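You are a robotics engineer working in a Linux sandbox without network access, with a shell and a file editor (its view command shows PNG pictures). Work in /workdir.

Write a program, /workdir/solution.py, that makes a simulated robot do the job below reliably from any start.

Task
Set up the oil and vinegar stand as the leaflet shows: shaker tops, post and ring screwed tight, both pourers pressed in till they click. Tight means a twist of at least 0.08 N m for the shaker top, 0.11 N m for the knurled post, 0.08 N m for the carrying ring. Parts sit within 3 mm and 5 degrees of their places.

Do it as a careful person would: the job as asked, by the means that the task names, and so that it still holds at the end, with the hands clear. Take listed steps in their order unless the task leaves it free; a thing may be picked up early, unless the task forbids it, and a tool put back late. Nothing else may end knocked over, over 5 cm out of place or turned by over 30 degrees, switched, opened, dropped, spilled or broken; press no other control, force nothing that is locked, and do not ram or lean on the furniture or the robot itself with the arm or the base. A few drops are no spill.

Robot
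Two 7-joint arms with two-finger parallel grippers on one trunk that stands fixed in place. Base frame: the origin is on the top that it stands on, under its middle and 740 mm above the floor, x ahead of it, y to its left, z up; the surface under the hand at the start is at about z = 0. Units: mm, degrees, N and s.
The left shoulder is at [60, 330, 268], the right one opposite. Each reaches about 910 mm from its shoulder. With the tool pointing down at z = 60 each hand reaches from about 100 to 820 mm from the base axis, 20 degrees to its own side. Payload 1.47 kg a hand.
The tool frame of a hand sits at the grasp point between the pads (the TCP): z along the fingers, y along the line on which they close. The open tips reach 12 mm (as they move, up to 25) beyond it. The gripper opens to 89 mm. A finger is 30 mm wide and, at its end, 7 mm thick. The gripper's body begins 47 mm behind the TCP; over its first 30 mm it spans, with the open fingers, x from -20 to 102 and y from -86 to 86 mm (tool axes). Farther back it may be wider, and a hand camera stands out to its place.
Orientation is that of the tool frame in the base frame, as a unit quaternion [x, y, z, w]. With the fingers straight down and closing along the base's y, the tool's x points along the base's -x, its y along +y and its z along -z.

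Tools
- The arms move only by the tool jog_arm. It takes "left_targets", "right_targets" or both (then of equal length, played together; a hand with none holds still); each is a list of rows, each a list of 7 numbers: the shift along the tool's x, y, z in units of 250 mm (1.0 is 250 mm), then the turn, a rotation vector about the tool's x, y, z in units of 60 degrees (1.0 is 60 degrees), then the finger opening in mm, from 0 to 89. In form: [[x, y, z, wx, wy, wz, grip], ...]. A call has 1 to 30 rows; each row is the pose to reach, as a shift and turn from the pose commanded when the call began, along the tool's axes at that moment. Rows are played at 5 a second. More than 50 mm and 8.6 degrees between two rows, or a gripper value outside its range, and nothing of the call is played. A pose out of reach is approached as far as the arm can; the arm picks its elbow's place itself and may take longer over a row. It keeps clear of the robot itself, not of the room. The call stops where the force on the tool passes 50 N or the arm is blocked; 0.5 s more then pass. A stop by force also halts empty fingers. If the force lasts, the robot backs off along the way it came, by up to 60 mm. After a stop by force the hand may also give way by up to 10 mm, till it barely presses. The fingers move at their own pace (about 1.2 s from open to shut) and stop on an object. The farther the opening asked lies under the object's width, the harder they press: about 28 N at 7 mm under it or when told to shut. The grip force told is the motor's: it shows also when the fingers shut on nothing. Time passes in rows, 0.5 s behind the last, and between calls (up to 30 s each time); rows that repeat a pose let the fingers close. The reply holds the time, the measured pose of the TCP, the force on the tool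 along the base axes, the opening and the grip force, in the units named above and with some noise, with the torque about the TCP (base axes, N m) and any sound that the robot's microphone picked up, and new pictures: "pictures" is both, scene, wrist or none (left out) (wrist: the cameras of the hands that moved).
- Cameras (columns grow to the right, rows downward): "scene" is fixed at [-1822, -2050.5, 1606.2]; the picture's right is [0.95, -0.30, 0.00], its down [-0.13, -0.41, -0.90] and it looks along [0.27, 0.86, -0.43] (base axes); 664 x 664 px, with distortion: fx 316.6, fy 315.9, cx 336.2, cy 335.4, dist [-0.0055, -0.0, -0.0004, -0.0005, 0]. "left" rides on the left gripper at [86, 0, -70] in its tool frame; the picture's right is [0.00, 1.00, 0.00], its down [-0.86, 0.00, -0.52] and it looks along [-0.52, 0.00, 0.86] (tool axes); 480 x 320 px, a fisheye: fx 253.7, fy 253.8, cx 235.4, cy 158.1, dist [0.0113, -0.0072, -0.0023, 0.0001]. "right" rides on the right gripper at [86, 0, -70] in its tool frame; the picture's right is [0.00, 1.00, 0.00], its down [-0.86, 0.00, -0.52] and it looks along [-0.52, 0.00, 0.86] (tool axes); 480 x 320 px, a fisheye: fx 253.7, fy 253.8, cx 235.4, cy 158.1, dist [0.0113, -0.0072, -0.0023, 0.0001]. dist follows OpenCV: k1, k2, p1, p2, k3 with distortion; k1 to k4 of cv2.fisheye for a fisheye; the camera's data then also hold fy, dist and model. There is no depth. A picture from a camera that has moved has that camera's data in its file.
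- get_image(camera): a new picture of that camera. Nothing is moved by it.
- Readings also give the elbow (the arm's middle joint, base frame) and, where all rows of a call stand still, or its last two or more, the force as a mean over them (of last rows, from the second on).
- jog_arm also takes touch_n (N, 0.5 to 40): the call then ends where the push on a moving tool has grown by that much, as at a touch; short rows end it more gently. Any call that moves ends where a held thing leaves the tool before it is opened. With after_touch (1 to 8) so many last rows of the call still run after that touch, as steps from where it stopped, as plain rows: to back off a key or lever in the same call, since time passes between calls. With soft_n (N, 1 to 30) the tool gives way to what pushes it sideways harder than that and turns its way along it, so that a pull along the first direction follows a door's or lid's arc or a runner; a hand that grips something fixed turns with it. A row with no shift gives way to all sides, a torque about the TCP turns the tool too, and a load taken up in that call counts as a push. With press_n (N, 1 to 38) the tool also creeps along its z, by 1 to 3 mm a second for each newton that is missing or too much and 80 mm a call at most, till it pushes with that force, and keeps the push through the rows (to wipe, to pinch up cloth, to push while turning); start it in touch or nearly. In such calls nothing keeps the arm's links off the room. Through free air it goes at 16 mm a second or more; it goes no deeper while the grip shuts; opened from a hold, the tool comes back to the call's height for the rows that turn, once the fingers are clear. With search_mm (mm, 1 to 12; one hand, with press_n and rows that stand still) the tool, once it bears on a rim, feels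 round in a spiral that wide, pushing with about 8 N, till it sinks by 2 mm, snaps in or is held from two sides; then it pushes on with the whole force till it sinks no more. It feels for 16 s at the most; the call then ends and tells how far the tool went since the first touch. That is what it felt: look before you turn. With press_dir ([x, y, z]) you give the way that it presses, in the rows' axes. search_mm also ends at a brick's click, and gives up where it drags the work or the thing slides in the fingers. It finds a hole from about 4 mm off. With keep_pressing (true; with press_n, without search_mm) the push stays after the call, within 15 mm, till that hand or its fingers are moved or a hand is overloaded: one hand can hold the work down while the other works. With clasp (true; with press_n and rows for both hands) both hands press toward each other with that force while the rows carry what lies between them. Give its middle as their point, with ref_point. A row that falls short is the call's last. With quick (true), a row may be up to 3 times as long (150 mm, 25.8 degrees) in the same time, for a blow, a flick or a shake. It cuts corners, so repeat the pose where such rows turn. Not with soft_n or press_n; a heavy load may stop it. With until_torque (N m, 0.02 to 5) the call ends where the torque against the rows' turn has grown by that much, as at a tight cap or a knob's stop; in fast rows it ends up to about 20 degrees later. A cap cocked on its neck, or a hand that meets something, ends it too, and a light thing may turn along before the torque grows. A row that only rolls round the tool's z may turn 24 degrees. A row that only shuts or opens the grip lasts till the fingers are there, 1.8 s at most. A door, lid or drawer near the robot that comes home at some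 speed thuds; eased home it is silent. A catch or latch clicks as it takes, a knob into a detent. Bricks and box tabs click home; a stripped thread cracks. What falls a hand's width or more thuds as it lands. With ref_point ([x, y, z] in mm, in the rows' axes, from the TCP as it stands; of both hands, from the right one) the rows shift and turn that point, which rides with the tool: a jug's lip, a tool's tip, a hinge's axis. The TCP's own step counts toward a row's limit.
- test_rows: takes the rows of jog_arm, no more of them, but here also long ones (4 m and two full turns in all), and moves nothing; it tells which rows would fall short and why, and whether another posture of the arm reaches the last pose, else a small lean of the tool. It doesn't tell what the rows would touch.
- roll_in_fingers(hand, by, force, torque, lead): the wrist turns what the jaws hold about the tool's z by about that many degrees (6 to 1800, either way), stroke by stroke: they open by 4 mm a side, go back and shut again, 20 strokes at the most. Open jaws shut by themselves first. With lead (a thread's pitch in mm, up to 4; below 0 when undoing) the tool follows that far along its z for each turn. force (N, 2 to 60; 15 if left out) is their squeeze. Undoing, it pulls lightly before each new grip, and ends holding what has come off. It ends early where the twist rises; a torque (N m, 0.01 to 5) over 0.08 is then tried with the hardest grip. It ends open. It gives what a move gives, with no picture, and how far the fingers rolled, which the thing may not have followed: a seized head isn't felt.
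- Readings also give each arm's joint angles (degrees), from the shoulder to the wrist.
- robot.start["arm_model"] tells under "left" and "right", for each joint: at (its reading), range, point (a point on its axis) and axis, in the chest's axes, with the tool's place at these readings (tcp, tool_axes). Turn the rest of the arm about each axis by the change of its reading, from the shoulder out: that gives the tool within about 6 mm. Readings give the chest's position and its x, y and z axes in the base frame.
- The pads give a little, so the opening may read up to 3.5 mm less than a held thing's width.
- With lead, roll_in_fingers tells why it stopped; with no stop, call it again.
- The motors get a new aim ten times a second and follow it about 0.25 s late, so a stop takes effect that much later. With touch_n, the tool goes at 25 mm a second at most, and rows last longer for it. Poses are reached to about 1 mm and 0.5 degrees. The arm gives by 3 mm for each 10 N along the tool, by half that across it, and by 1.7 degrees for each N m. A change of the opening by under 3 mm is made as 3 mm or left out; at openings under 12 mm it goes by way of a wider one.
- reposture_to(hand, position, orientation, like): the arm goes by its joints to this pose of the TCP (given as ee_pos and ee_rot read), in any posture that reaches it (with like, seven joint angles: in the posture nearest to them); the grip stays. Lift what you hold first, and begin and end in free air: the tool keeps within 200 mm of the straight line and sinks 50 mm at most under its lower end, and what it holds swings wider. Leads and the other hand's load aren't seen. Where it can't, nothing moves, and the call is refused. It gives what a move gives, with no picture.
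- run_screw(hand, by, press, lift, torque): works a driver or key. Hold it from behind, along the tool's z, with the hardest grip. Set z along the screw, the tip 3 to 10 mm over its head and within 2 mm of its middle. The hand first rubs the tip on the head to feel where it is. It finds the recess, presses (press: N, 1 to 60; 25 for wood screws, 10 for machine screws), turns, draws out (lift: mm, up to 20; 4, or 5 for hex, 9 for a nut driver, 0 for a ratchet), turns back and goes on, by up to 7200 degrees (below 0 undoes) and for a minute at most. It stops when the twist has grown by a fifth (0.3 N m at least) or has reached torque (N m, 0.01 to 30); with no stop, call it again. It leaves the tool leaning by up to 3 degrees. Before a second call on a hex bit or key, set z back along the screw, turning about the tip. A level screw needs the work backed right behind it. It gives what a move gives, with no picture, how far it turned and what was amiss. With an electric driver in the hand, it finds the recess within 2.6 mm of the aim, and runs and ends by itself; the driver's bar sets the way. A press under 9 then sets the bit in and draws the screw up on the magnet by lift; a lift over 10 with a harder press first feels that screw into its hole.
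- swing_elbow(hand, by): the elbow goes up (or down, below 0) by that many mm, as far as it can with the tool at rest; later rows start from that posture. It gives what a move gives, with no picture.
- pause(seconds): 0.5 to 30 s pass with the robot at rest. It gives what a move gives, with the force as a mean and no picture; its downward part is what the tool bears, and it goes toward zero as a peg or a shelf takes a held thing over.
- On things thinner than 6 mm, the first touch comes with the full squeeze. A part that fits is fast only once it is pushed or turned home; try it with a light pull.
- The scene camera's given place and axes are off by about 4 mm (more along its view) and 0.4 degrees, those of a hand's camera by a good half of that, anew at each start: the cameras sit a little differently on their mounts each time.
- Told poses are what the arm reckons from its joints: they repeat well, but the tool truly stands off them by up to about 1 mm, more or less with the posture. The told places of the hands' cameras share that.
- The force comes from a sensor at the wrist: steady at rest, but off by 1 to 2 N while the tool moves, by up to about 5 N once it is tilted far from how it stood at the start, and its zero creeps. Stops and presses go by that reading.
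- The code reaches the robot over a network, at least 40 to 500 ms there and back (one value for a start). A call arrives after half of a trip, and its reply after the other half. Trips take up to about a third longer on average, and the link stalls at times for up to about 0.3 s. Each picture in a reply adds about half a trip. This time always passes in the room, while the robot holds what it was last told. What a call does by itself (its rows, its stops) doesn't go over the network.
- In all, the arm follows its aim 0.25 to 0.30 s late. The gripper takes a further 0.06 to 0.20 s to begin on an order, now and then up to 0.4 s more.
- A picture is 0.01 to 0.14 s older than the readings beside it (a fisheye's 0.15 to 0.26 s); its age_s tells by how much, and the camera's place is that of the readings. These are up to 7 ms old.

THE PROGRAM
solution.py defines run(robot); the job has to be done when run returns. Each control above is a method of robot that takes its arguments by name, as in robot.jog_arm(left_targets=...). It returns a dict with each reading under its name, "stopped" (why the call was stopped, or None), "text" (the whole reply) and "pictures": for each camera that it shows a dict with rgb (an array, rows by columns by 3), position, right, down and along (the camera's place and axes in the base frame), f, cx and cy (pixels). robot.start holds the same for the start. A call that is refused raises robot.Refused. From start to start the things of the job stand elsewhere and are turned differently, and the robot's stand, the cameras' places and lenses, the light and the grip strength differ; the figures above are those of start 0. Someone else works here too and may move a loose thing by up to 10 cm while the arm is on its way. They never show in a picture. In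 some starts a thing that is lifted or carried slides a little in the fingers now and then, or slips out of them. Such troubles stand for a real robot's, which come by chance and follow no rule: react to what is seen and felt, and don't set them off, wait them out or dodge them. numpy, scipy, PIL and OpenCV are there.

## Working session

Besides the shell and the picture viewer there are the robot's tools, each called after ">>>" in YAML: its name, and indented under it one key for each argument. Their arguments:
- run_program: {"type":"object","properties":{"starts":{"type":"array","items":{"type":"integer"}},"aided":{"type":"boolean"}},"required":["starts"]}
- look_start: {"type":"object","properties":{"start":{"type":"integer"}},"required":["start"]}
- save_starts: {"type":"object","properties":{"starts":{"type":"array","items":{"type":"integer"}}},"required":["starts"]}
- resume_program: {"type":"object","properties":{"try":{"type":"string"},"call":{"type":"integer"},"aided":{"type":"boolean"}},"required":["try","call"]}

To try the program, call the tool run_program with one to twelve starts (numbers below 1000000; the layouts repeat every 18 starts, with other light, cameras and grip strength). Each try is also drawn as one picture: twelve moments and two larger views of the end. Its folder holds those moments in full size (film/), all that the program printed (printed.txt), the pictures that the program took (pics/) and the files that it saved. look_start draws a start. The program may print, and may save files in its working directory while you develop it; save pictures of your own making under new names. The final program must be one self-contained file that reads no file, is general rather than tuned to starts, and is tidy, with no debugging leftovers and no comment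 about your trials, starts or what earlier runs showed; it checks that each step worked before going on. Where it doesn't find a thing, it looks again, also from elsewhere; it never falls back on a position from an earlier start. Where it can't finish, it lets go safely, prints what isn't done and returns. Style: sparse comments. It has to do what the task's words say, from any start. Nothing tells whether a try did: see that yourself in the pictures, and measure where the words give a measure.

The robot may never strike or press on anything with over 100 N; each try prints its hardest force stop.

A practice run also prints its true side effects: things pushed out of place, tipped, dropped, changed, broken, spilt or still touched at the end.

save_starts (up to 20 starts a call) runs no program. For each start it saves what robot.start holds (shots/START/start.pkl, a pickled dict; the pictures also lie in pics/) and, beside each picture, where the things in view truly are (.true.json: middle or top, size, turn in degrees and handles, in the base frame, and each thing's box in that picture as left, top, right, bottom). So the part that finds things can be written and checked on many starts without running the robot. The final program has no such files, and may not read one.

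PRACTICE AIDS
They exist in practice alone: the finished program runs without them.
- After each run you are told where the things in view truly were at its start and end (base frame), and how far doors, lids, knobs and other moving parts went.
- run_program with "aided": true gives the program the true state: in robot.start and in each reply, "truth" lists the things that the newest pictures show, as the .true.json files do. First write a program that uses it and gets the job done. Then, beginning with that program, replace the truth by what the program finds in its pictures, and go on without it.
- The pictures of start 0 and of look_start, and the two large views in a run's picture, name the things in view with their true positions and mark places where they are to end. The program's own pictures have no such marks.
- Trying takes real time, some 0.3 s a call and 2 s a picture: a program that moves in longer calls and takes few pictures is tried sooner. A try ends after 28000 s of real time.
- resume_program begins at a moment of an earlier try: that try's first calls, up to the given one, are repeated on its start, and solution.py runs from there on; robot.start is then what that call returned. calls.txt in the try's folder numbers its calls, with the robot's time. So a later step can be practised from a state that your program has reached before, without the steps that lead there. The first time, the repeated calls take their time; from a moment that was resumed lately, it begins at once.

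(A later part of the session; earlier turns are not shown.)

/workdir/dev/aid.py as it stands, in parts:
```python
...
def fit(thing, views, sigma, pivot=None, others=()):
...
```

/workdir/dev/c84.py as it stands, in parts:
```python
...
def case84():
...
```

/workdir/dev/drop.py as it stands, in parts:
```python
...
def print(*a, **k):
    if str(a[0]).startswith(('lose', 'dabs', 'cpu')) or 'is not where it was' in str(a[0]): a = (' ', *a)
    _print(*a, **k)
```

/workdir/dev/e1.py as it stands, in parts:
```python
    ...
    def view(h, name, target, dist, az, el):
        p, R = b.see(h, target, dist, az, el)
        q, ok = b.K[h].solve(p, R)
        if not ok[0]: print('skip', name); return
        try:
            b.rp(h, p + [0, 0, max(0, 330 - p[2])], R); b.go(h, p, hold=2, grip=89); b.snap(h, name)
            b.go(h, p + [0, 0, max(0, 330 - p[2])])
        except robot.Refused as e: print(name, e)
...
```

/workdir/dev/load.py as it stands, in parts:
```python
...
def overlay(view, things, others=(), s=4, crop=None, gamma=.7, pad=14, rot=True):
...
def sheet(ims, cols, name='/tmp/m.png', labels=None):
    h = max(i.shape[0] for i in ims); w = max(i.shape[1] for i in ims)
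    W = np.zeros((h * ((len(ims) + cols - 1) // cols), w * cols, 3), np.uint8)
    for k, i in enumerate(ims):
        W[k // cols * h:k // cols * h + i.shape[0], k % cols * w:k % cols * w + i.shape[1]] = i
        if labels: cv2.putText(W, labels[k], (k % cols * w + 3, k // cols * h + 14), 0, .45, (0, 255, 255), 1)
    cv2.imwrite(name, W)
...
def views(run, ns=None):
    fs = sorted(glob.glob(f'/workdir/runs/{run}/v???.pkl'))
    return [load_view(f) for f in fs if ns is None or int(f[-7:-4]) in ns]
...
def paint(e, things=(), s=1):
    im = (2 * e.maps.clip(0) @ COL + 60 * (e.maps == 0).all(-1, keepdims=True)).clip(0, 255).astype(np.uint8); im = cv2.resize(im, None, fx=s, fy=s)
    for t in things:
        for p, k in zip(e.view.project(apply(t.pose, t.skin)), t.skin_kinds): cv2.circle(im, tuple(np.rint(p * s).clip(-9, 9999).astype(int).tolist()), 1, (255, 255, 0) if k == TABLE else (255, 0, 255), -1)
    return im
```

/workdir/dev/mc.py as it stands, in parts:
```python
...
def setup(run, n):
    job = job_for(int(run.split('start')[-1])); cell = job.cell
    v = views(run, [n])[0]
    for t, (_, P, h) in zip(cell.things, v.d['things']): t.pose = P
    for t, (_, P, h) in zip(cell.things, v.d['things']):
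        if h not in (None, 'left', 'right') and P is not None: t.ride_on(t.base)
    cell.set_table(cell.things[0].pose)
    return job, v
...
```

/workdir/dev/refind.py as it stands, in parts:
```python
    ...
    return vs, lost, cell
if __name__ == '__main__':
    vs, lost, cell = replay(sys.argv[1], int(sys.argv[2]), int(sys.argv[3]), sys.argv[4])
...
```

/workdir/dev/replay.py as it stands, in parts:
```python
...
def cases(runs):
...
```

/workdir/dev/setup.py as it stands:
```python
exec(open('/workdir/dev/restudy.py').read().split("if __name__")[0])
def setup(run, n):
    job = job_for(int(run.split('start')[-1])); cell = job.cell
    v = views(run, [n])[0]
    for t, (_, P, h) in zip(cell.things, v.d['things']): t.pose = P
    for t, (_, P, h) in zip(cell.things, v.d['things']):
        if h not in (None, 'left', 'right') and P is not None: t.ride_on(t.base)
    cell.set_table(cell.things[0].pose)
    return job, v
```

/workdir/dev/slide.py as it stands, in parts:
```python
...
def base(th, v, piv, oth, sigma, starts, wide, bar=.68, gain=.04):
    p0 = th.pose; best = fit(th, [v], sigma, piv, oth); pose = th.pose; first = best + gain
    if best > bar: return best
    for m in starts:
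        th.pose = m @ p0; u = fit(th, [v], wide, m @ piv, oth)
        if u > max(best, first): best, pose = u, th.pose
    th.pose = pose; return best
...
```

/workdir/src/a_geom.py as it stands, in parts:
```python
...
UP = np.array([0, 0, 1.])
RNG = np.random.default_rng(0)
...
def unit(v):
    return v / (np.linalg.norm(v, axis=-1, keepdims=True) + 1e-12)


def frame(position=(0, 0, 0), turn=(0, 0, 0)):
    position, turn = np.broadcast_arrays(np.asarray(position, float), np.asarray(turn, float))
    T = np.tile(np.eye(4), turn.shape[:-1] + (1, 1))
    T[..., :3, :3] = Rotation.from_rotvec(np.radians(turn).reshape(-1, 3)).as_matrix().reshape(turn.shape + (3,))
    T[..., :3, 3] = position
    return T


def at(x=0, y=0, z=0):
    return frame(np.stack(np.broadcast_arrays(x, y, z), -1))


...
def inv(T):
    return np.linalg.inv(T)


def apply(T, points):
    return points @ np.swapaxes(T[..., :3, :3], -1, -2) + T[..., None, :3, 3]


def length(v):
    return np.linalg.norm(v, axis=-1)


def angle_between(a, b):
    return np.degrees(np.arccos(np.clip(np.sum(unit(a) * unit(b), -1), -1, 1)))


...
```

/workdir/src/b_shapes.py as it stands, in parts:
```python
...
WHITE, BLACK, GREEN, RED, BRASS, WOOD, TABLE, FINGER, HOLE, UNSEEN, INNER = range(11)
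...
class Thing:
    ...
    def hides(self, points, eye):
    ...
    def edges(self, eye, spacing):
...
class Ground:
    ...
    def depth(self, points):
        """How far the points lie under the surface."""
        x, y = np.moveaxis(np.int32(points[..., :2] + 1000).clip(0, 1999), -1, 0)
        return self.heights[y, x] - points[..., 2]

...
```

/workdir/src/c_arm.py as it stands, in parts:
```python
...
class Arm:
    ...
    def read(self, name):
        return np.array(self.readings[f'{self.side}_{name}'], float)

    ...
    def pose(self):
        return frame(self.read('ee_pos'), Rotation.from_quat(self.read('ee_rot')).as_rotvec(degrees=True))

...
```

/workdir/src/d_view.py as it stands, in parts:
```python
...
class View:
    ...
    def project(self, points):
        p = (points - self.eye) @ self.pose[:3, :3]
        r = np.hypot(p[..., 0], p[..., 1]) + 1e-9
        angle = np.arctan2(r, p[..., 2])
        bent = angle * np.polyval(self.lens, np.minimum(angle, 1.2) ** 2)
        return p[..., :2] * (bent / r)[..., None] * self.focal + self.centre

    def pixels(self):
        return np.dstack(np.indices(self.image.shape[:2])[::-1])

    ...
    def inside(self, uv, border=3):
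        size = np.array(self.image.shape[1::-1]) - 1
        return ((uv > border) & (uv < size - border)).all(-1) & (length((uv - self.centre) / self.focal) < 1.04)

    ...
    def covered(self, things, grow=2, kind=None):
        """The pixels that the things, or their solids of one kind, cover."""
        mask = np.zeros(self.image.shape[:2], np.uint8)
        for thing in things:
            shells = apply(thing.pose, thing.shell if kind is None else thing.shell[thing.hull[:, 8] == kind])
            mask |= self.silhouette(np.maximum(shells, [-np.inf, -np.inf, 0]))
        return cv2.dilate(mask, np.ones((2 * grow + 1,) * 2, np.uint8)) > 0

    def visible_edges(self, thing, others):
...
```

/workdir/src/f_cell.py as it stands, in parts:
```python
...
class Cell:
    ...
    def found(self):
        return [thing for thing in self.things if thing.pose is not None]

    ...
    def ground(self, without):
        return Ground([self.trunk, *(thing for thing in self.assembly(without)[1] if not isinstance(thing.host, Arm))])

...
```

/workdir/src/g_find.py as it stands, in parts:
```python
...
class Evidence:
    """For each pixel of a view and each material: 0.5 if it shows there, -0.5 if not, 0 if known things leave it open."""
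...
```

```bash
cd /workdir && export OMP_NUM_THREADS=1 && cat > dev/cases.py <<'E'
exec(open('/workdir/dev/c84.py').read())
def case(run, ns, state=None):
    job, v = setup(run, state or ns[0]); cell = job.cell
    part = [t for t in job.parts if t.pose is None][0]; part.handled = True
    part.last_seen = (part.base.pose @ part.seat @ at(z=40))[:3, 3]
    vs = views(run, ns)
    ts = [t for v in vs for t in v.truth if part.name in t['name']]
    known = [t.middle for t in cell.found()]
    t = max(ts, key=lambda t: min(length(t['centre'] - k) for k in known))
    return job, part, vs, (np.array(t['centre']), t['tilt'])
def c84(ns):
    job, part, get, n = case84(); P = np.load('/tmp/P84.npy')
    return job, part, [get(i) for i in ns], (apply(P, (part.low + part.high)[None] / 2)[0], 52)
CASES = [lambda: case('062_start1', [38, 39, 41, 42, 43, 44]), lambda: case('062_start1', range(45, 51)), lambda: case('062_start4', [29, 30, 34, 35, 36, 37]),
         lambda: case('062_start5', [23, 24, 29, 30, 31, 32]), lambda: case('062_start5', range(33, 39)), lambda: c84(range(0, 6)), lambda: c84(range(8, 14))]
E
cat > /tmp/es.py <<'E'
exec(open('/workdir/dev/cases.py').read())
WAYS = unit(RNG.normal(size=(300, 3)))
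def outlines(part, n=36):
    bare = copy(part); bare.host, bare.local = None, at(); out = []
    for eye in bare.middle + 320 * WAYS:
        e = bare.edges(eye, 2); e = e[~bare.hides(e[:, :3], eye)]
        out.append(e[np.linspace(0, len(e) - 1, n).astype(int), :6])
    return np.array(out)
def grain(view, things, K=6, W=2):
    gy, gx = np.gradient(view.image, axis=(0, 1)); g = (gx + 1j * gy) ** 2
    E = g.sum(-1) / (np.abs(g).sum(-1) + K * K)
    mask = np.zeros(E.shape, np.uint8)
    for t in things:
        if isinstance(t, Leaflet): continue
        e = view.visible_edges(t, [o for o in things if o is not t])
        for p in view.project(apply(t.pose, e[:, :3])): cv2.circle(mask, tuple(np.rint(p).astype(int).tolist()), W, 1, -1)
    E *= (mask == 0) & ~view.covered(view.blockers, 3) & view.inside(view.pixels(), 2)
    return np.dstack([E.real, E.imag]).astype(np.float32)
def score(view, G, O, poses):
    e = O[(apply(inv(poses), view.eye[None])[:, 0] @ WAYS.T).argmax(1)]
    uv = view.project(apply(poses, e[..., :3])); t = (view.project(apply(poses, e[..., :3] + e[..., 3:])) - uv) @ [1, 1j]
    u, v = np.moveaxis(np.rint(uv).astype(int), -1, 0)
    return -(G[v.clip(0, 319), u.clip(0, 479)] * t.conj() / t).real.mean(1)
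def tumble(job, part, vs, Gs, O, n=40000):
    mid = (part.low + part.high) / 2; size = length(part.high - part.low); ground = job.cell.ground(part)
    poses = frame(part.last_seen * [1, 1, 0] + RNG.normal(0, [40, 40, 0], (n, 3)), Rotation.random(n, RNG).as_rotvec(degrees=True)) @ frame(-mid)
    poses = at(z=RNG.uniform(0, 45, n) - apply(poses, part.skin)[..., 2].min(1)) @ poses
    def possible(p): p = apply(p, part.skin[::4]); return np.mean(ground.depth(p) > 2, -1) < .3
    for blur, keep, tries in ((3, 800, 15), (2, 300, 25), (1.5, 80, 50), (1, 20, 100), (.8, 4, 1)):
        poses = poses[possible(poses)]
        s = np.mean([score(v, cv2.GaussianBlur(G, (0, 0), blur) @ [1, 1j], O, poses) for v, G in zip(vs, Gs)], 0)
        o = np.argsort(-s)[:2000]; poses, s = poses[o], s[o]
        places = apply(poses, mid[None]); key = np.c_[places[:, 0], 20 * poses[:, :3, 2]]
        crowded = np.tril(cdist(key, key) < size / 5, -1).sum(1)
        o = np.argsort(crowded // (keep // 20 + 1), kind='stable')[:keep]; poses, places, s = poses[o], places[o], s[o]
        sh, tu = RNG.normal(size=(2, len(o), tries, 3)) * blur; sh[:, 0] = tu[:, 0] = 0
        poses = (frame(places + sh, tu * 160 / size) @ frame(-places) @ poses[:, None]).reshape(-1, 4, 4)
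    return poses, s
if __name__ == '__main__':
  for c in CASES:
    job, part, vs, (C, tilt) = c(); O = outlines(part); Gs = [grain(v, job.cell.found()) for v in vs]
    print(part.name, C, tilt)
    for k in (3, 5):
        t0 = time.time(); poses, s = tumble(job, part, vs[:k], Gs[:k], O); out = []
        for P, x in zip(poses, s):
            part.pose = P; u = fit(part, vs[:k], [3, 3, 3, 6, 6, 6], others=[t for t in job.cell.found() if t is not part])
            out.append('%.2f/%.2f e%.0f t%.0f' % (x, u, length(part.middle - C), angle_between(part.pose[:3, 2], UP))); part.local = None
        print('  ', k, '%.0fs' % (time.time() - t0), ' | '.join(out))
E
python /tmp/es.py
```

```text
shaker top [ 355. -137.   46.] 141
   3 2s 0.48/0.61 e39 t46 | 0.43/0.52 e31 t65 | 0.41/0.56 e36 t57 | 0.40/0.77 e36 t59
   5 3s 0.34/0.54 e38 t45 | 0.34/0.74 e2 t133 | 0.33/0.77 e2 t51 | 0.32/0.52 e107 t95
shaker top [ 354. -137.   45.] 131
   3 2s 0.36/0.53 e41 t41 | 0.34/0.56 e69 t49 | 0.33/0.54 e58 t57 | 0.32/0.47 e68 t141
   5 3s 0.33/0.82 e2 t131 | 0.33/0.51 e122 t53 | 0.32/0.89 e2 t50 | 0.32/0.57 e43 t39
shaker top [214. -68.  46.] 128
   3 2s 0.47/0.51 e117 t27 | 0.42/0.62 e84 t83 | 0.41/0.49 e201 t93 | 0.40/0.53 e208 t95
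   5 3s 0.45/0.53 e117 t33 | 0.40/0.45 e119 t148 | 0.38/0.48 e118 t34 | 0.37/0.46 e120 t104
shaker top [ 380. -145.   36.] 135
   3 2s 0.44/0.53 e67 t52 | 0.43/0.52 e67 t42 | 0.41/0.55 e50 t29 | 0.39/0.69 e90 t81
   5 4s 0.39/0.46 e20 t73 | 0.39/0.48 e46 t48 | 0.39/0.59 e68 t45 | 0.38/0.53 e51 t25
shaker top [ 380. -145.   36.] 135
   3 2s 0.41/0.54 e99 t62 | 0.40/0.63 e87 t69 | 0.39/0.50 e90 t70 | 0.39/0.41 e101 t122
   5 3s 0.34/0.38 e51 t53 | 0.33/0.63 e97 t62 | 0.33/0.47 e95 t118 | 0.32/0.60 e89 t69
salt shaker [257.28 -88.66  50.12] 52
   3 2s 0.33/0.77 e0 t52 | 0.26/0.52 e41 t78 | 0.25/0.43 e19 t108 | 0.25/0.47 e64 t54
   5 3s 0.32/0.78 e1 t51 | 0.23/0.52 e14 t126 | 0.22/0.63 e13 t123 | 0.21/0.42 e8 t114
salt shaker [257.28 -88.66  50.12] 52
   3 2s 0.33/0.76 e3 t57 | 0.32/0.42 e93 t119 | 0.30/0.35 e105 t101 | 0.30/0.51 e39 t109
   5 3s 0.32/0.79 e3 t57 | 0.24/0.53 e16 t124 | 0.22/0.36 e109 t102 | 0.21/0.37 e28 t129
```

```bash
cd /workdir && export OMP_NUM_THREADS=1 && cat > /tmp/es2.py <<'E'
exec(open('/tmp/es.py').read().split("if __name__")[0])
ims=[]
for c in (CASES[0],CASES[2],CASES[3]):
    job, part, vs, (C, tilt) = c()
    for v in vs[0:3]:
        G=grain(v, job.cell.found()); e=Evidence(v,[])
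        for im in (np.repeat((255*length(G)).astype(np.uint8)[...,None],3,-1), paint(e)):
            u=v.project(C)*2; M=np.array([[2,0,130-u[0]],[0,2,130-u[1]]]); ims.append(cv2.warpAffine(im,M,(260,260)))
sheet(ims,6)
E
python /tmp/es2.py
```

```text
(no output)
```

View /tmp/m.png

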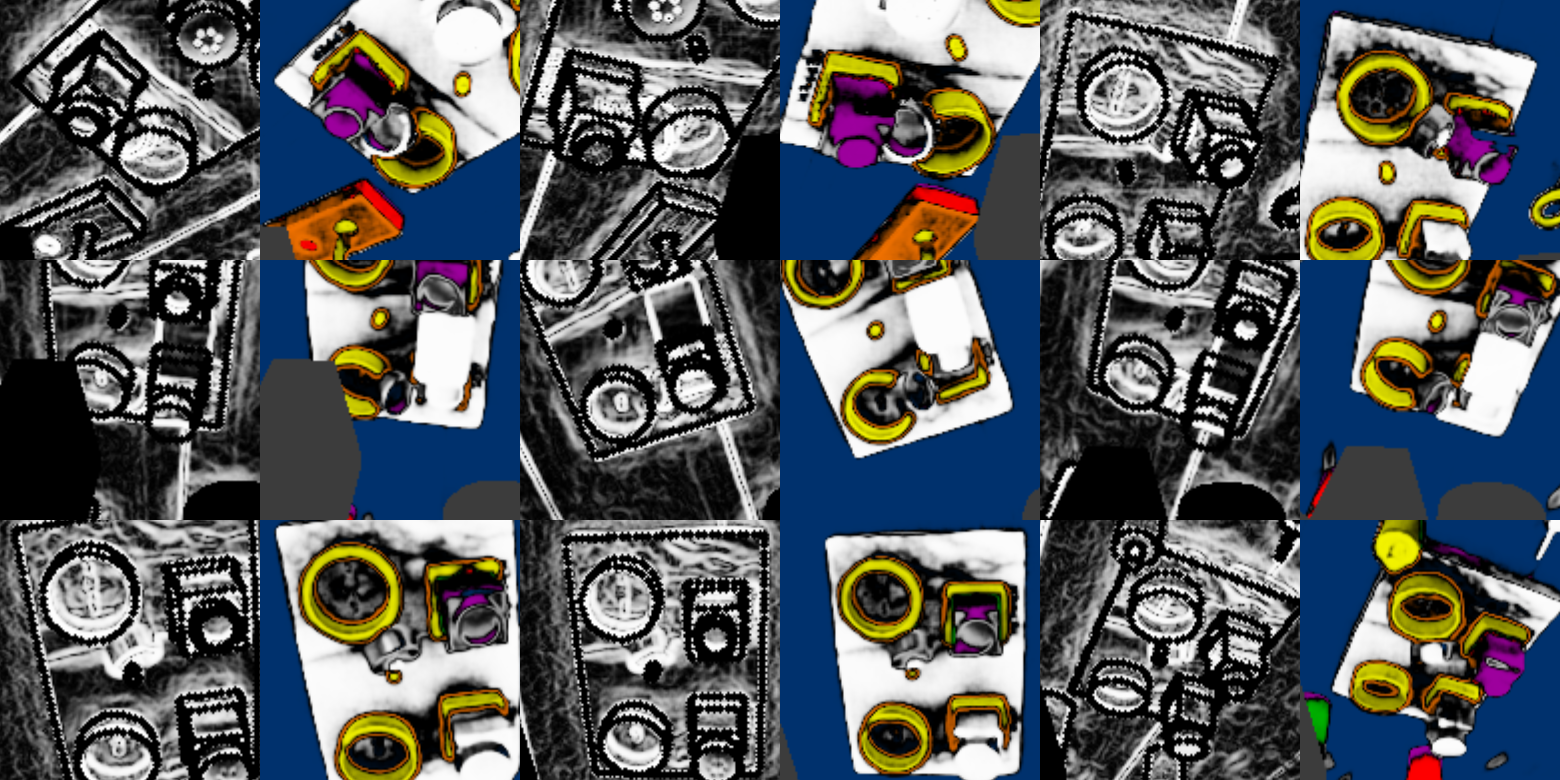

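```bash
cd /workdir && head -12 runs/062_start4/printed.txt | cut -c1-170; awk '/^VIEW 14 /,/^VIEW 21 /' runs/062_start4/log.txt | sed -E 's/q \[[^]]*\]//' | cut -c1-190 | head -50
```

```text
19 refound shaker top 4 0.62 [197.4 -93.   76. ] 7.0 truth [213.0, -66.0, 47.0] -75.0 146 err [-15.6 -27.   29. ]
19 BAD FIND shaker top 0.62 [197.4 -93.   76. ] truth [213.0, -66.0, 47.0] -75.0 146 err [-15.6 -27.   29. ]
22 RECOVERED shaker top 7
23 no room to turn the hand
30 refound shaker top 2 0.63 [ 259.6 -162.9   77.2] 2.0 truth [200.0, -106.0, 59.0] -140.0 64 err [ 59.6 -56.9  18.2]
30 BAD FIND shaker top 0.63 [ 259.6 -162.9   77.2] truth [200.0, -106.0, 59.0] -140.0 64 err [ 59.6 -56.9  18.2]
38 reposture_to was refused: it found no way there; nothing moved
41 refound shaker top 8 0.64 [ 264.3 -161.4   70.4] 3.0 truth [200.0, -106.0, 59.0] -140.0 64 err [ 64.3 -55.4  11.4]
41 BAD FIND shaker top 0.64 [ 264.3 -161.4   70.4] truth [200.0, -106.0, 59.0] -140.0 64 err [ 64.3 -55.4  11.4]
46 refound shaker top 4 0.65 [ 258.  -164.4   70.1] 3.0 truth [200.0, -106.0, 59.0] -139.0 64 err [ 58.  -58.4  11.1]
46 BAD FIND shaker top 0.65 [ 258.  -164.4   70.1] truth [200.0, -106.0, 59.0] -139.0 64 err [ 58.  -58.4  11.1]
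55 refound shaker top 5 0.62 [ 259.9 -162.6   69.7] 4.0 truth [200.0, -106.0, 59.0] -139.0 64 err [ 59.9 -56.6  10.7]
VIEW 14 look left cpu 12
    fit plinth 0.87 moved [1.8 0.8 0. ] [0.  0.  0.2] truth [251.0, -102.0, 20.0] -45.0 0 err [ 0.5  0.4 18.3]
    fit shaker top 0.75 moved [-2.6 -0.6  0. ] [ 0.  0. -0.] truth [123.0, 3.0, 9.0] 1.0 0 err [-1.4 -0.6 -0.6]
  110 l jog1  [134.   -0.9  72.8]  w 59.2 F [ 0.4 -0.1 -0.2] Tz 0.00  
  112 l jog9 {'touch_n': 7} [123.2   1.6  29.1]  w 59.2 F [0.1 0.1 0.1] Tz 0.01  
  114 l jog1  [123.2   1.6  29.1]  w 32.4 F [0.1 0.  0.2] Tz 0.00  
  115 l jog5  [123.1   2.2  53.6]  w 32.4 F [-0.1  0.3 -0.3] Tz 0.01  
  117 l rep  [212.1 -36.8 149.2]  w 32.4 F [ 0.   0.  -0.2] Tz 0.01  
  119 l rep  [194.9 -95.2 130.5]  w 32.4 F [0.2 0.1 0.1] Tz 0.01  
VIEW 15 look left cpu 13
    fit shaker top 0.35 moved [-0.  -0.2 -0.3] [ 0.1 -0.2 -0. ] truth [195.0, -95.0, 110.0] 16.0 0 err [-1.8 -0.5 -0.6]
    fit shaker top 0.54 moved [-4.2 -0.2  5. ] [-0.  -1.2 -0. ] truth [195.0, -95.0, 110.0] 16.0 0 err [ 1.8 -0.4  1.7]
    fit shaker top 0.39 moved [-3.7 -0.2  1.1] [-0.  5. -0.] truth [195.0, -95.0, 110.0] 16.0 0 err [  3.2  -0.4 -10.2]
    fit shaker top 0.54 moved [ 2.7 -0.1  4.1] [-0.  -1.2 -0. ] truth [195.0, -95.0, 110.0] 16.0 0 err [ 0.7 -0.4  0.8]
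    fit shaker top 0.38 moved [ 1.4 -0.2 -5.8] [ 0.1 -4.3 -0. ] truth [195.0, -95.0, 110.0] 16.0 0 err [ -1.   -0.4 -17.1]
    fit shaker top 0.47 moved [ 6.6 -0.  -0.3] [ 0.1 -4.6 -0. ] truth [195.0, -95.0, 110.0] 16.0 0 err [-3.9 -0.4 -3.7]
    fit shaker top 0.47 moved [ 2.2 -0.1  2.5] [ 0.1 -9.2  0. ] truth [195.0, -95.0, 110.0] 16.0 0 err [-8.9 -0.5 -8.9]
  121 l jog1  [194.9 -89.8 135.2]  w 32.4 F [ 0.2 -0.2  0. ] Tz -0.01  
  lose shaker top in bring_over [195.8 -90.  115.6] truth [195.0, -95.0, 110.0] 16.0 0 err [0.8 5.  5.6]
  123 l jog1  [194.9 -89.8 135.3]  w 46.4 F [ 0.1 -0.1  0.1] Tz -0.01  
  DROP shaker top
  dropped
  125 l jog2  [205.7 -89.8 174.2]  w 46.4 F [ 0.3 -0.1 -0.3] Tz 0.00  
  129 l jog1  [205.6 -89.9 174. ]  w 88.8 F [ 0.2 -0.1 -0.2] Tz 0.00  
  130 l rep  [ 222.5 -109.7  231.2]  w 88.8 F [ 0.2 -0.1  0. ] Tz 0.00  
    cal 0.63 [-1.7  1.2  5.5]
    cal 0.62 [-1.7  1.2  5.5]
    cal 0.63 [-1.7  1.2  5.5]
VIEW 16 look left cpu 13
  133 l rep  [ 280.5 -160.   281.5]  w 88.8 F [-0.1 -0.1  0.3] Tz 0.00  
    cal 0.61 [-1.7  1.2  5.5]
    cal 0.62 [-1.7  1.2  5.5]
    cal 0.61 [-1.7  1.2  5.5]
VIEW 17 look left cpu 14
  139 l rep  [349.5  50.6 275. ]  w 88.8 F [ 0.2 -0.4 -0.1] Tz 0.00  
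  142 l rep  [305.3 222.9 231.6]  w 88.8 F [ 0.  -0.2  0.1] Tz 0.00  
    cal 0.6 [-1.6  1.2  5.5]
    cal 0.6 [-1.7  1.2  5.5]
    cal 0.6 [-1.7  1.2  5.4]
VIEW 18 look left cpu 17
  146 l rep  [339.5 188.7 239.5]  w 88.8 F [ 0.1  0.1 -0.1] Tz -0.01  
VIEW 19 look left cpu 18
refound shaker top 4 0.62 [197.4 -93.   76. ] 7.0 truth [213.0, -66.0, 47.0] -75.0 146 err [-15.6 -27.   29. ]
BAD FIND shaker top 0.62 [197.4 -93.   76. ] truth [213.0, -66.0, 47.0] -75.0 146 err [-15.6 -27.   29. ]
  149 l jog1  [339.5 188.5 239.6]  w 58.8 F [ 0.1  0.  -0.2] Tz 0.00  
  151 l rep  [304.7  42.1 207.2]  w 58.8 F [ 0.3  0.2 -0.1] Tz 0.00  
  153 l rep  [189.7 -85.7 155.7]  w 58.8 F [ 0.1 -0.1  0.2] Tz -0.01  
VIEW 20 look left cpu 19
    fit plinth 0.72 moved [-0.8 -0.2  0. ] [0.  0.  0.1] truth [251.0, -102.0, 20.0] -45.0 0 err [-0.3  0.2 18.3]
    fit shaker top 0.52 moved [  7.8 -11.7   0. ] [ 0.   0.  -0.4] truth [213.0, -66.0, 47.0] -75.0 146 err [ -7.8 -38.7  29. ]
```

```bash
cd /workdir && export OMP_NUM_THREADS=1 && sed -i "s/case('062_start4', \[29, 30, 34, 35, 36, 37\])/case('062_start4', [16, 17, 18, 19])/" dev/cases.py && cat > /tmp/es3.py <<'E'
exec(open('/tmp/es.py').read().split("if __name__")[0])
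def grain(view, things, K, W, H):
    gy, gx = np.gradient(view.image, axis=(0, 1)); g = ((gx + 1j * gy) ** 2).sum(-1)
    m = np.sqrt(np.abs(g)).astype(np.float32); r = (m - H * cv2.GaussianBlur(m, (0, 0), 1.5)).clip(0)
    E = g / (m * m + 1e-6) * r / (r + K)
    mask = np.zeros(E.shape, np.uint8)
    for t in things:
        if isinstance(t, Leaflet): continue
        e = view.visible_edges(t, [o for o in things if o is not t])
        seg = view.project(apply(t.pose, np.stack([e[:, :3] - 3 * e[:, 3:6], e[:, :3] + 3 * e[:, 3:6]], 1)))
        cv2.polylines(mask, np.rint(seg).astype(np.int32), False, 1, W)
    E *= (mask == 0) & ~view.covered(view.blockers, 3) & view.inside(view.pixels(), 2)
    view.raw = Evidence(view, [])
    return np.dstack([E.real, E.imag]).astype(np.float32)
_score = score
def score(view, G, O, poses):
    s = _score(view, G, O, poses)
    if CF:
        u, v = np.moveaxis(np.rint(view.project(apply(poses, part.skin[::5]))).astype(int), -1, 0)
        foreign = (view.raw.maps[..., [BRASS, WOOD]] + .5).sum(-1) * (view.raw.maps[..., 0] != 0)
        s = s * (1 - foreign[v.clip(0, 319), u.clip(0, 479)].mean(1)) ** CF
    return s
cs = [c() for c in CASES[:6]]; Os = [outlines(c[1]) for c in cs]
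for K, W, H, CF in ((2, 2, 1, 0), (2, 2, 1, 1), (4, 2, .8, 1), (1, 2, 1, 1)):
  print('==', K, W, H, CF)
  for (job, part, vs, (C, tilt)), O in zip(cs, Os):
    Gs = [grain(v, job.cell.found(), K, W, H) for v in vs]
    for k in (5,):
        t0 = time.time(); poses, s = tumble(job, part, vs[:k], Gs[:k], O); out = []
        for P, x in zip(poses, s):
            part.pose = P; u = fit(part, vs[:k], [3, 3, 3, 6, 6, 6], others=[t for t in job.cell.found() if t is not part])
            out.append('%.3f/%.2f e%.0f t%.0f' % (x, u, length(part.middle - C), angle_between(part.pose[:3, 2], UP))); part.local = None
        print('  ', tilt, '%.0fs' % (time.time() - t0), ' | '.join(out))
E
python /tmp/es3.py
```

```text
== 2 2 1 0
   141 3s 0.231/0.75 e2 t133 | 0.218/0.80 e2 t54 | 0.193/0.60 e104 t107 | 0.192/0.51 e135 t107
   131 2s 0.238/0.85 e2 t50 | 0.234/0.83 e2 t131 | 0.171/0.51 e116 t123 | 0.165/0.64 e31 t34
   146 2s 0.255/0.74 e4 t35 | 0.254/0.69 e3 t149 | 0.241/0.72 e18 t46 | 0.213/0.52 e25 t49
   135 3s 0.258/0.54 e69 t35 | 0.249/0.64 e66 t41 | 0.242/0.54 e94 t78 | 0.236/0.50 e24 t83
   135 3s 0.196/0.61 e97 t63 | 0.192/0.60 e88 t62 | 0.190/0.57 e83 t63 | 0.178/0.48 e81 t115
   52 4s 0.243/0.76 e1 t51 | 0.147/0.47 e8 t120 | 0.146/0.50 e9 t127 | 0.124/0.40 e16 t71
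== 2 2 1 1
   141 3s 0.220/0.55 e220 t72 | 0.214/0.54 e104 t106 | 0.208/0.75 e2 t133 | 0.203/0.80 e2 t50
   131 3s 0.234/0.89 e2 t50 | 0.210/0.83 e2 t131 | 0.176/0.43 e104 t62 | 0.163/0.42 e155 t136
   146 2s 0.236/0.71 e4 t36 | 0.220/0.70 e3 t148 | 0.182/0.59 e5 t33 | 0.182/0.35 e81 t143
   135 3s 0.248/0.53 e93 t79 | 0.224/0.56 e84 t80 | 0.220/0.57 e90 t81 | 0.176/0.55 e94 t100
   135 3s 0.207/0.61 e89 t63 | 0.194/0.69 e99 t114 | 0.191/0.66 e93 t114 | 0.189/0.60 e79 t66
   52 4s 0.235/0.79 e1 t51 | 0.145/0.60 e3 t124 | 0.120/0.47 e8 t114 | 0.111/0.53 e12 t144
== 4 2 0.8 1
   141 3s 0.242/0.74 e2 t132 | 0.235/0.59 e172 t79 | 0.234/0.78 e2 t52 | 0.203/0.61 e94 t98
   131 3s 0.239/0.88 e2 t50 | 0.229/0.84 e2 t131 | 0.167/0.43 e158 t136 | 0.164/0.40 e167 t134
   146 3s 0.252/0.70 e4 t36 | 0.243/0.69 e3 t149 | 0.198/0.46 e12 t135 | 0.192/0.59 e4 t32
   135 3s 0.250/0.53 e93 t79 | 0.231/0.48 e81 t79 | 0.207/0.46 e90 t81 | 0.202/0.53 e97 t101
   135 3s 0.230/0.69 e104 t113 | 0.217/0.56 e98 t62 | 0.203/0.72 e95 t113 | 0.190/0.49 e89 t118
   52 4s 0.258/0.76 e1 t51 | 0.166/0.58 e1 t126 | 0.138/0.43 e8 t115 | 0.122/0.53 e10 t140
== 1 2 1 1
   141 3s 0.230/0.74 e2 t51 | 0.225/0.74 e2 t133 | 0.204/0.55 e100 t105 | 0.186/0.56 e89 t96
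   131 4s 0.237/0.87 e2 t50 | 0.225/0.84 e2 t131 | 0.173/0.56 e165 t135 | 0.168/0.56 e171 t135
   146 3s 0.252/0.73 e4 t36 | 0.250/0.70 e3 t148 | 0.192/0.45 e33 t65 | 0.189/0.59 e4 t27
   135 3s 0.291/0.55 e94 t78 | 0.253/0.62 e80 t74 | 0.233/0.51 e82 t79 | 0.225/0.42 e96 t101
   135 3s 0.224/0.62 e93 t63 | 0.218/0.68 e100 t114 | 0.196/0.56 e97 t116 | 0.195/0.63 e88 t115
   52 4s 0.283/0.81 e1 t51 | 0.161/0.47 e9 t128 | 0.131/0.45 e8 t113 | 0.116/0.28 e103 t54
```

```bash
cd /workdir && export OMP_NUM_THREADS=1 && cat > /tmp/es4.py <<'E'
exec(open('/tmp/es3.py').read().split("cs = [")[0])
CF=0; ims=[]
job, part, vs, (C, tilt) = CASES[4](); O = outlines(part); vs=vs[:5]
Gs = [grain(v, job.cell.found(), 2, 2, 1) for v in vs]
poses, s = tumble(job, part, vs, Gs, O)
T = frame(C + RNG.normal(0, 2, (5000, 3)), Rotation.random(5000, RNG).as_rotvec(degrees=True)) @ at(z=-8.5)
st = np.mean([score(v, cv2.GaussianBlur(G, (0, 0), .8) @ [1, 1j], O, T) for v, G in zip(vs, Gs)], 0); print(st.max(), s)
for P in poses[0], T[st.argmax()]:
    part.pose = P; print(fit(part, vs, [3, 3, 3, 6, 6, 6], others=[t for t in job.cell.found() if t is not part]), part.middle, part.pose[2,2], np.mean(job.cell.ground(part).depth(apply(part.pose, part.skin[::4]))>2))
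    ims += [overlay(v, [part], job.cell.found(), crop=260, pad=25, rot=False) for v in vs]
for v, G in zip(vs, Gs):
    u=v.project(C)*2; M=np.array([[2,0,130-u[0]],[0,2,130-u[1]]]); ims.append(cv2.warpAffine(np.repeat((255*length(G)).astype(np.uint8)[...,None],3,-1),M,(260,260)))
sheet(ims,5)
E
python /tmp/es4.py
```

```text
0.1304218162503836 [0.21 0.2  0.19 0.19]
0.6290097629009763 [ 398.7  -224.46   18.63] 0.47485068847498063 0.375
0.8257261410788382 [ 378.55 -144.53   34.78] 0.6416189836947018 0.0
```

View /tmp/m.png

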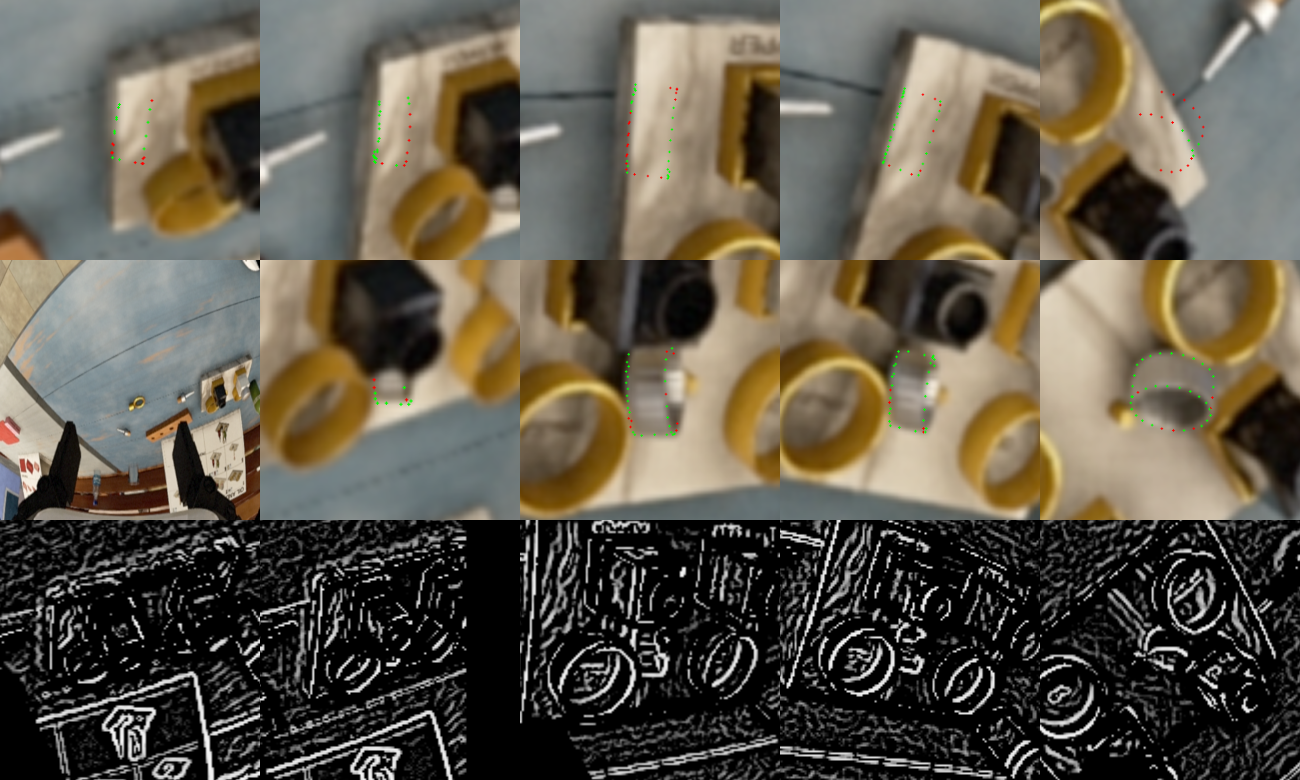

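```bash
cd /workdir && export OMP_NUM_THREADS=1 && cat > /tmp/es5.py <<'E'
exec(open('/tmp/es3.py').read().split("cs = [")[0])
def score(view, G, O, poses):
    e = O[(apply(inv(poses), view.eye[None])[:, 0] @ WAYS.T).argmax(1)]
    uv = view.project(apply(poses, e[..., :3])); t = (view.project(apply(poses, e[..., :3] + e[..., 3:])) - uv) @ [1, 1j]
    u, v = np.moveaxis(np.rint(uv).astype(int), -1, 0); t = t.conj() / t
    s = -(G[v.clip(0, 319), u.clip(0, 479)] * t).real
    if CL: s = s.clip(0)
    return s.mean(1) - AN * np.abs((s * t).mean(1))
src = open('/tmp/es.py').read(); src = src[src.index('def tumble'):src.index('if __name__')]
src = src.replace("return np.mean(ground.depth(p) > 2, -1) < .3", "d = ground.depth(p); return (np.mean(d > 2, -1) < .3) & ~((d > 1) & (p[..., 2] < 18)).any(-1)").replace('(.8, 4, 1)', '(.8, 6, 1)')
exec(src)
cs = [c() for c in CASES[:6]]; Os = [outlines(c[1]) for c in cs]
for K, W, H, AN, CL in ((2, 2, 1, 0, 0), (2, 2, 1, .7, 0), (2, 2, 1, .7, 1), (4, 2, .8, .7, 0)):
  print('==', K, W, H, AN, CL)
  for (job, part, vs, (C, tilt)), O in zip(cs, Os):
    vs = sorted(vs, key=lambda v: length(v.eye - part.last_seen))
    Gs = [grain(v, job.cell.found(), K, W, H) for v in vs]
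    for k in (4,):
        t0 = time.time(); poses, s = tumble(job, part, vs[:k], Gs[:k], O); out = []
        for P, x in zip(poses, s):
            part.pose = P; u = fit(part, vs[:k], [3, 3, 3, 6, 6, 6], others=[t for t in job.cell.found() if t is not part])
            out.append('%.2f/%.2f e%.0f t%.0f' % (x, u, length(part.middle - C), angle_between(part.pose[:3, 2], UP))); part.local = None
        print('  ', tilt, '|'.join(out).replace('0.', '.'))
E
python /tmp/es5.py
```

```text
== 2 2 1 0 0
   141 .26/.80 e1 t132|.24/.83 e3 t49|.21/.50 e88 t108|.21/.58 e32 t58|.20/.54 e87 t78|.20/.60 e20 t48
   131 .29/.78 e1 t131|.29/.82 e2 t50|.23/.53 e90 t108|.22/.55 e97 t108|.21/.61 e71 t108|.21/.54 e83 t81
   146 .26/.72 e4 t37|.24/.64 e17 t47|.24/.68 e3 t149|.22/.51 e27 t39|.21/.57 e16 t144|.20/.52 e10 t54
   135 .30/.62 e25 t67|.29/.60 e11 t73|.28/.60 e21 t74|.26/.69 e88 t79|.26/.55 e66 t37|.25/.44 e90 t102
   135 .22/.74 e3 t47|.20/.54 e38 t50|.20/.49 e36 t131|.20/.47 e44 t48|.19/.43 e38 t74|.18/.41 e108 t114
   52 .23/.71 e1 t50|.21/.40 e12 t100|.19/.49 e10 t115|.19/.45 e12 t132|.17/.44 e13 t106|.16/.43 e13 t97
== 2 2 1 0.7 0
   141 .18/.80 e1 t132|.16/.83 e2 t52|.15/.58 e6 t26|.13/.59 e4 t140|.13/.54 e6 t145|.12/.69 e18 t47
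   131 .25/.87 e2 t50|.23/.79 e1 t131|.15/.67 e9 t52|.15/.55 e1 t29|.13/.53 e7 t101|.13/.52 e32 t12
   146 .16/.63 e5 t155|.16/.51 e19 t134|.16/.69 e3 t147|.15/.52 e16 t128|.15/.44 e12 t137|.14/.68 e4 t34
   135 .18/.50 e54 t27|.17/.61 e66 t35|.17/.50 e44 t45|.17/.49 e54 t17|.16/.44 e53 t48|.16/.40 e51 t146
   135 .16/.76 e2 t48|.14/.78 e2 t133|.13/.51 e35 t42|.13/.56 e4 t113|.13/.48 e38 t48|.13/.41 e35 t20
   52 .18/.71 e1 t49|.12/.45 e11 t103|.11/.44 e7 t134|.10/.50 e28 t96|.10/.45 e42 t75|.10/.38 e7 t90
== 2 2 1 0.7 1
   141 .19/.74 e1 t132|.18/.80 e2 t53|.17/.73 e2 t46|.17/.49 e32 t96|.16/.60 e32 t37|.15/.58 e23 t42
   131 .25/.88 e1 t50|.23/.79 e1 t131|.17/.57 e2 t30|.17/.65 e2 t84|.16/.52 e32 t13|.16/.61 e9 t47
   146 .17/.51 e19 t137|.17/.58 e19 t138|.17/.48 e12 t58|.16/.46 e13 t117|.16/.54 e12 t167|.16/.73 e3 t149
   135 .23/.45 e50 t26|.20/.47 e44 t46|.19/.50 e67 t34|.19/.53 e52 t49|.18/.38 e50 t151|.18/.51 e59 t49
   135 .18/.82 e2 t48|.16/.58 e34 t42|.16/.49 e36 t101|.16/.51 e35 t25|.16/.73 e2 t133|.16/.59 e32 t23
   52 .18/.69 e1 t49|.15/.48 e6 t118|.14/.35 e18 t141|.14/.56 e23 t147|.13/.49 e12 t114|.12/.44 e42 t77
== 4 2 0.8 0.7 0
   141 .20/.77 e1 t132|.18/.85 e3 t46|.18/.65 e8 t37|.15/.54 e31 t92|.15/.53 e6 t143|.15/.63 e4 t127
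   131 .27/.83 e1 t50|.24/.80 e2 t131|.16/.65 e2 t82|.15/.58 e2 t30|.15/.52 e6 t99|.14/.73 e4 t49
   146 .18/.49 e10 t165|.17/.53 e11 t134|.17/.52 e17 t132|.17/.65 e2 t135|.17/.45 e14 t116|.15/.59 e4 t34
   135 .21/.41 e42 t36|.21/.50 e50 t32|.18/.39 e51 t151|.17/.47 e56 t26|.17/.51 e56 t144|.17/.61 e68 t70
   135 .17/.74 e3 t47|.16/.72 e2 t133|.14/.56 e34 t77|.14/.47 e39 t34|.13/.65 e4 t16|.13/.52 e36 t136
   52 .23/.73 e0 t52|.12/.43 e9 t97|.12/.60 e12 t127|.11/.44 e56 t91|.10/.41 e45 t81|.10/.54 e11 t119
```

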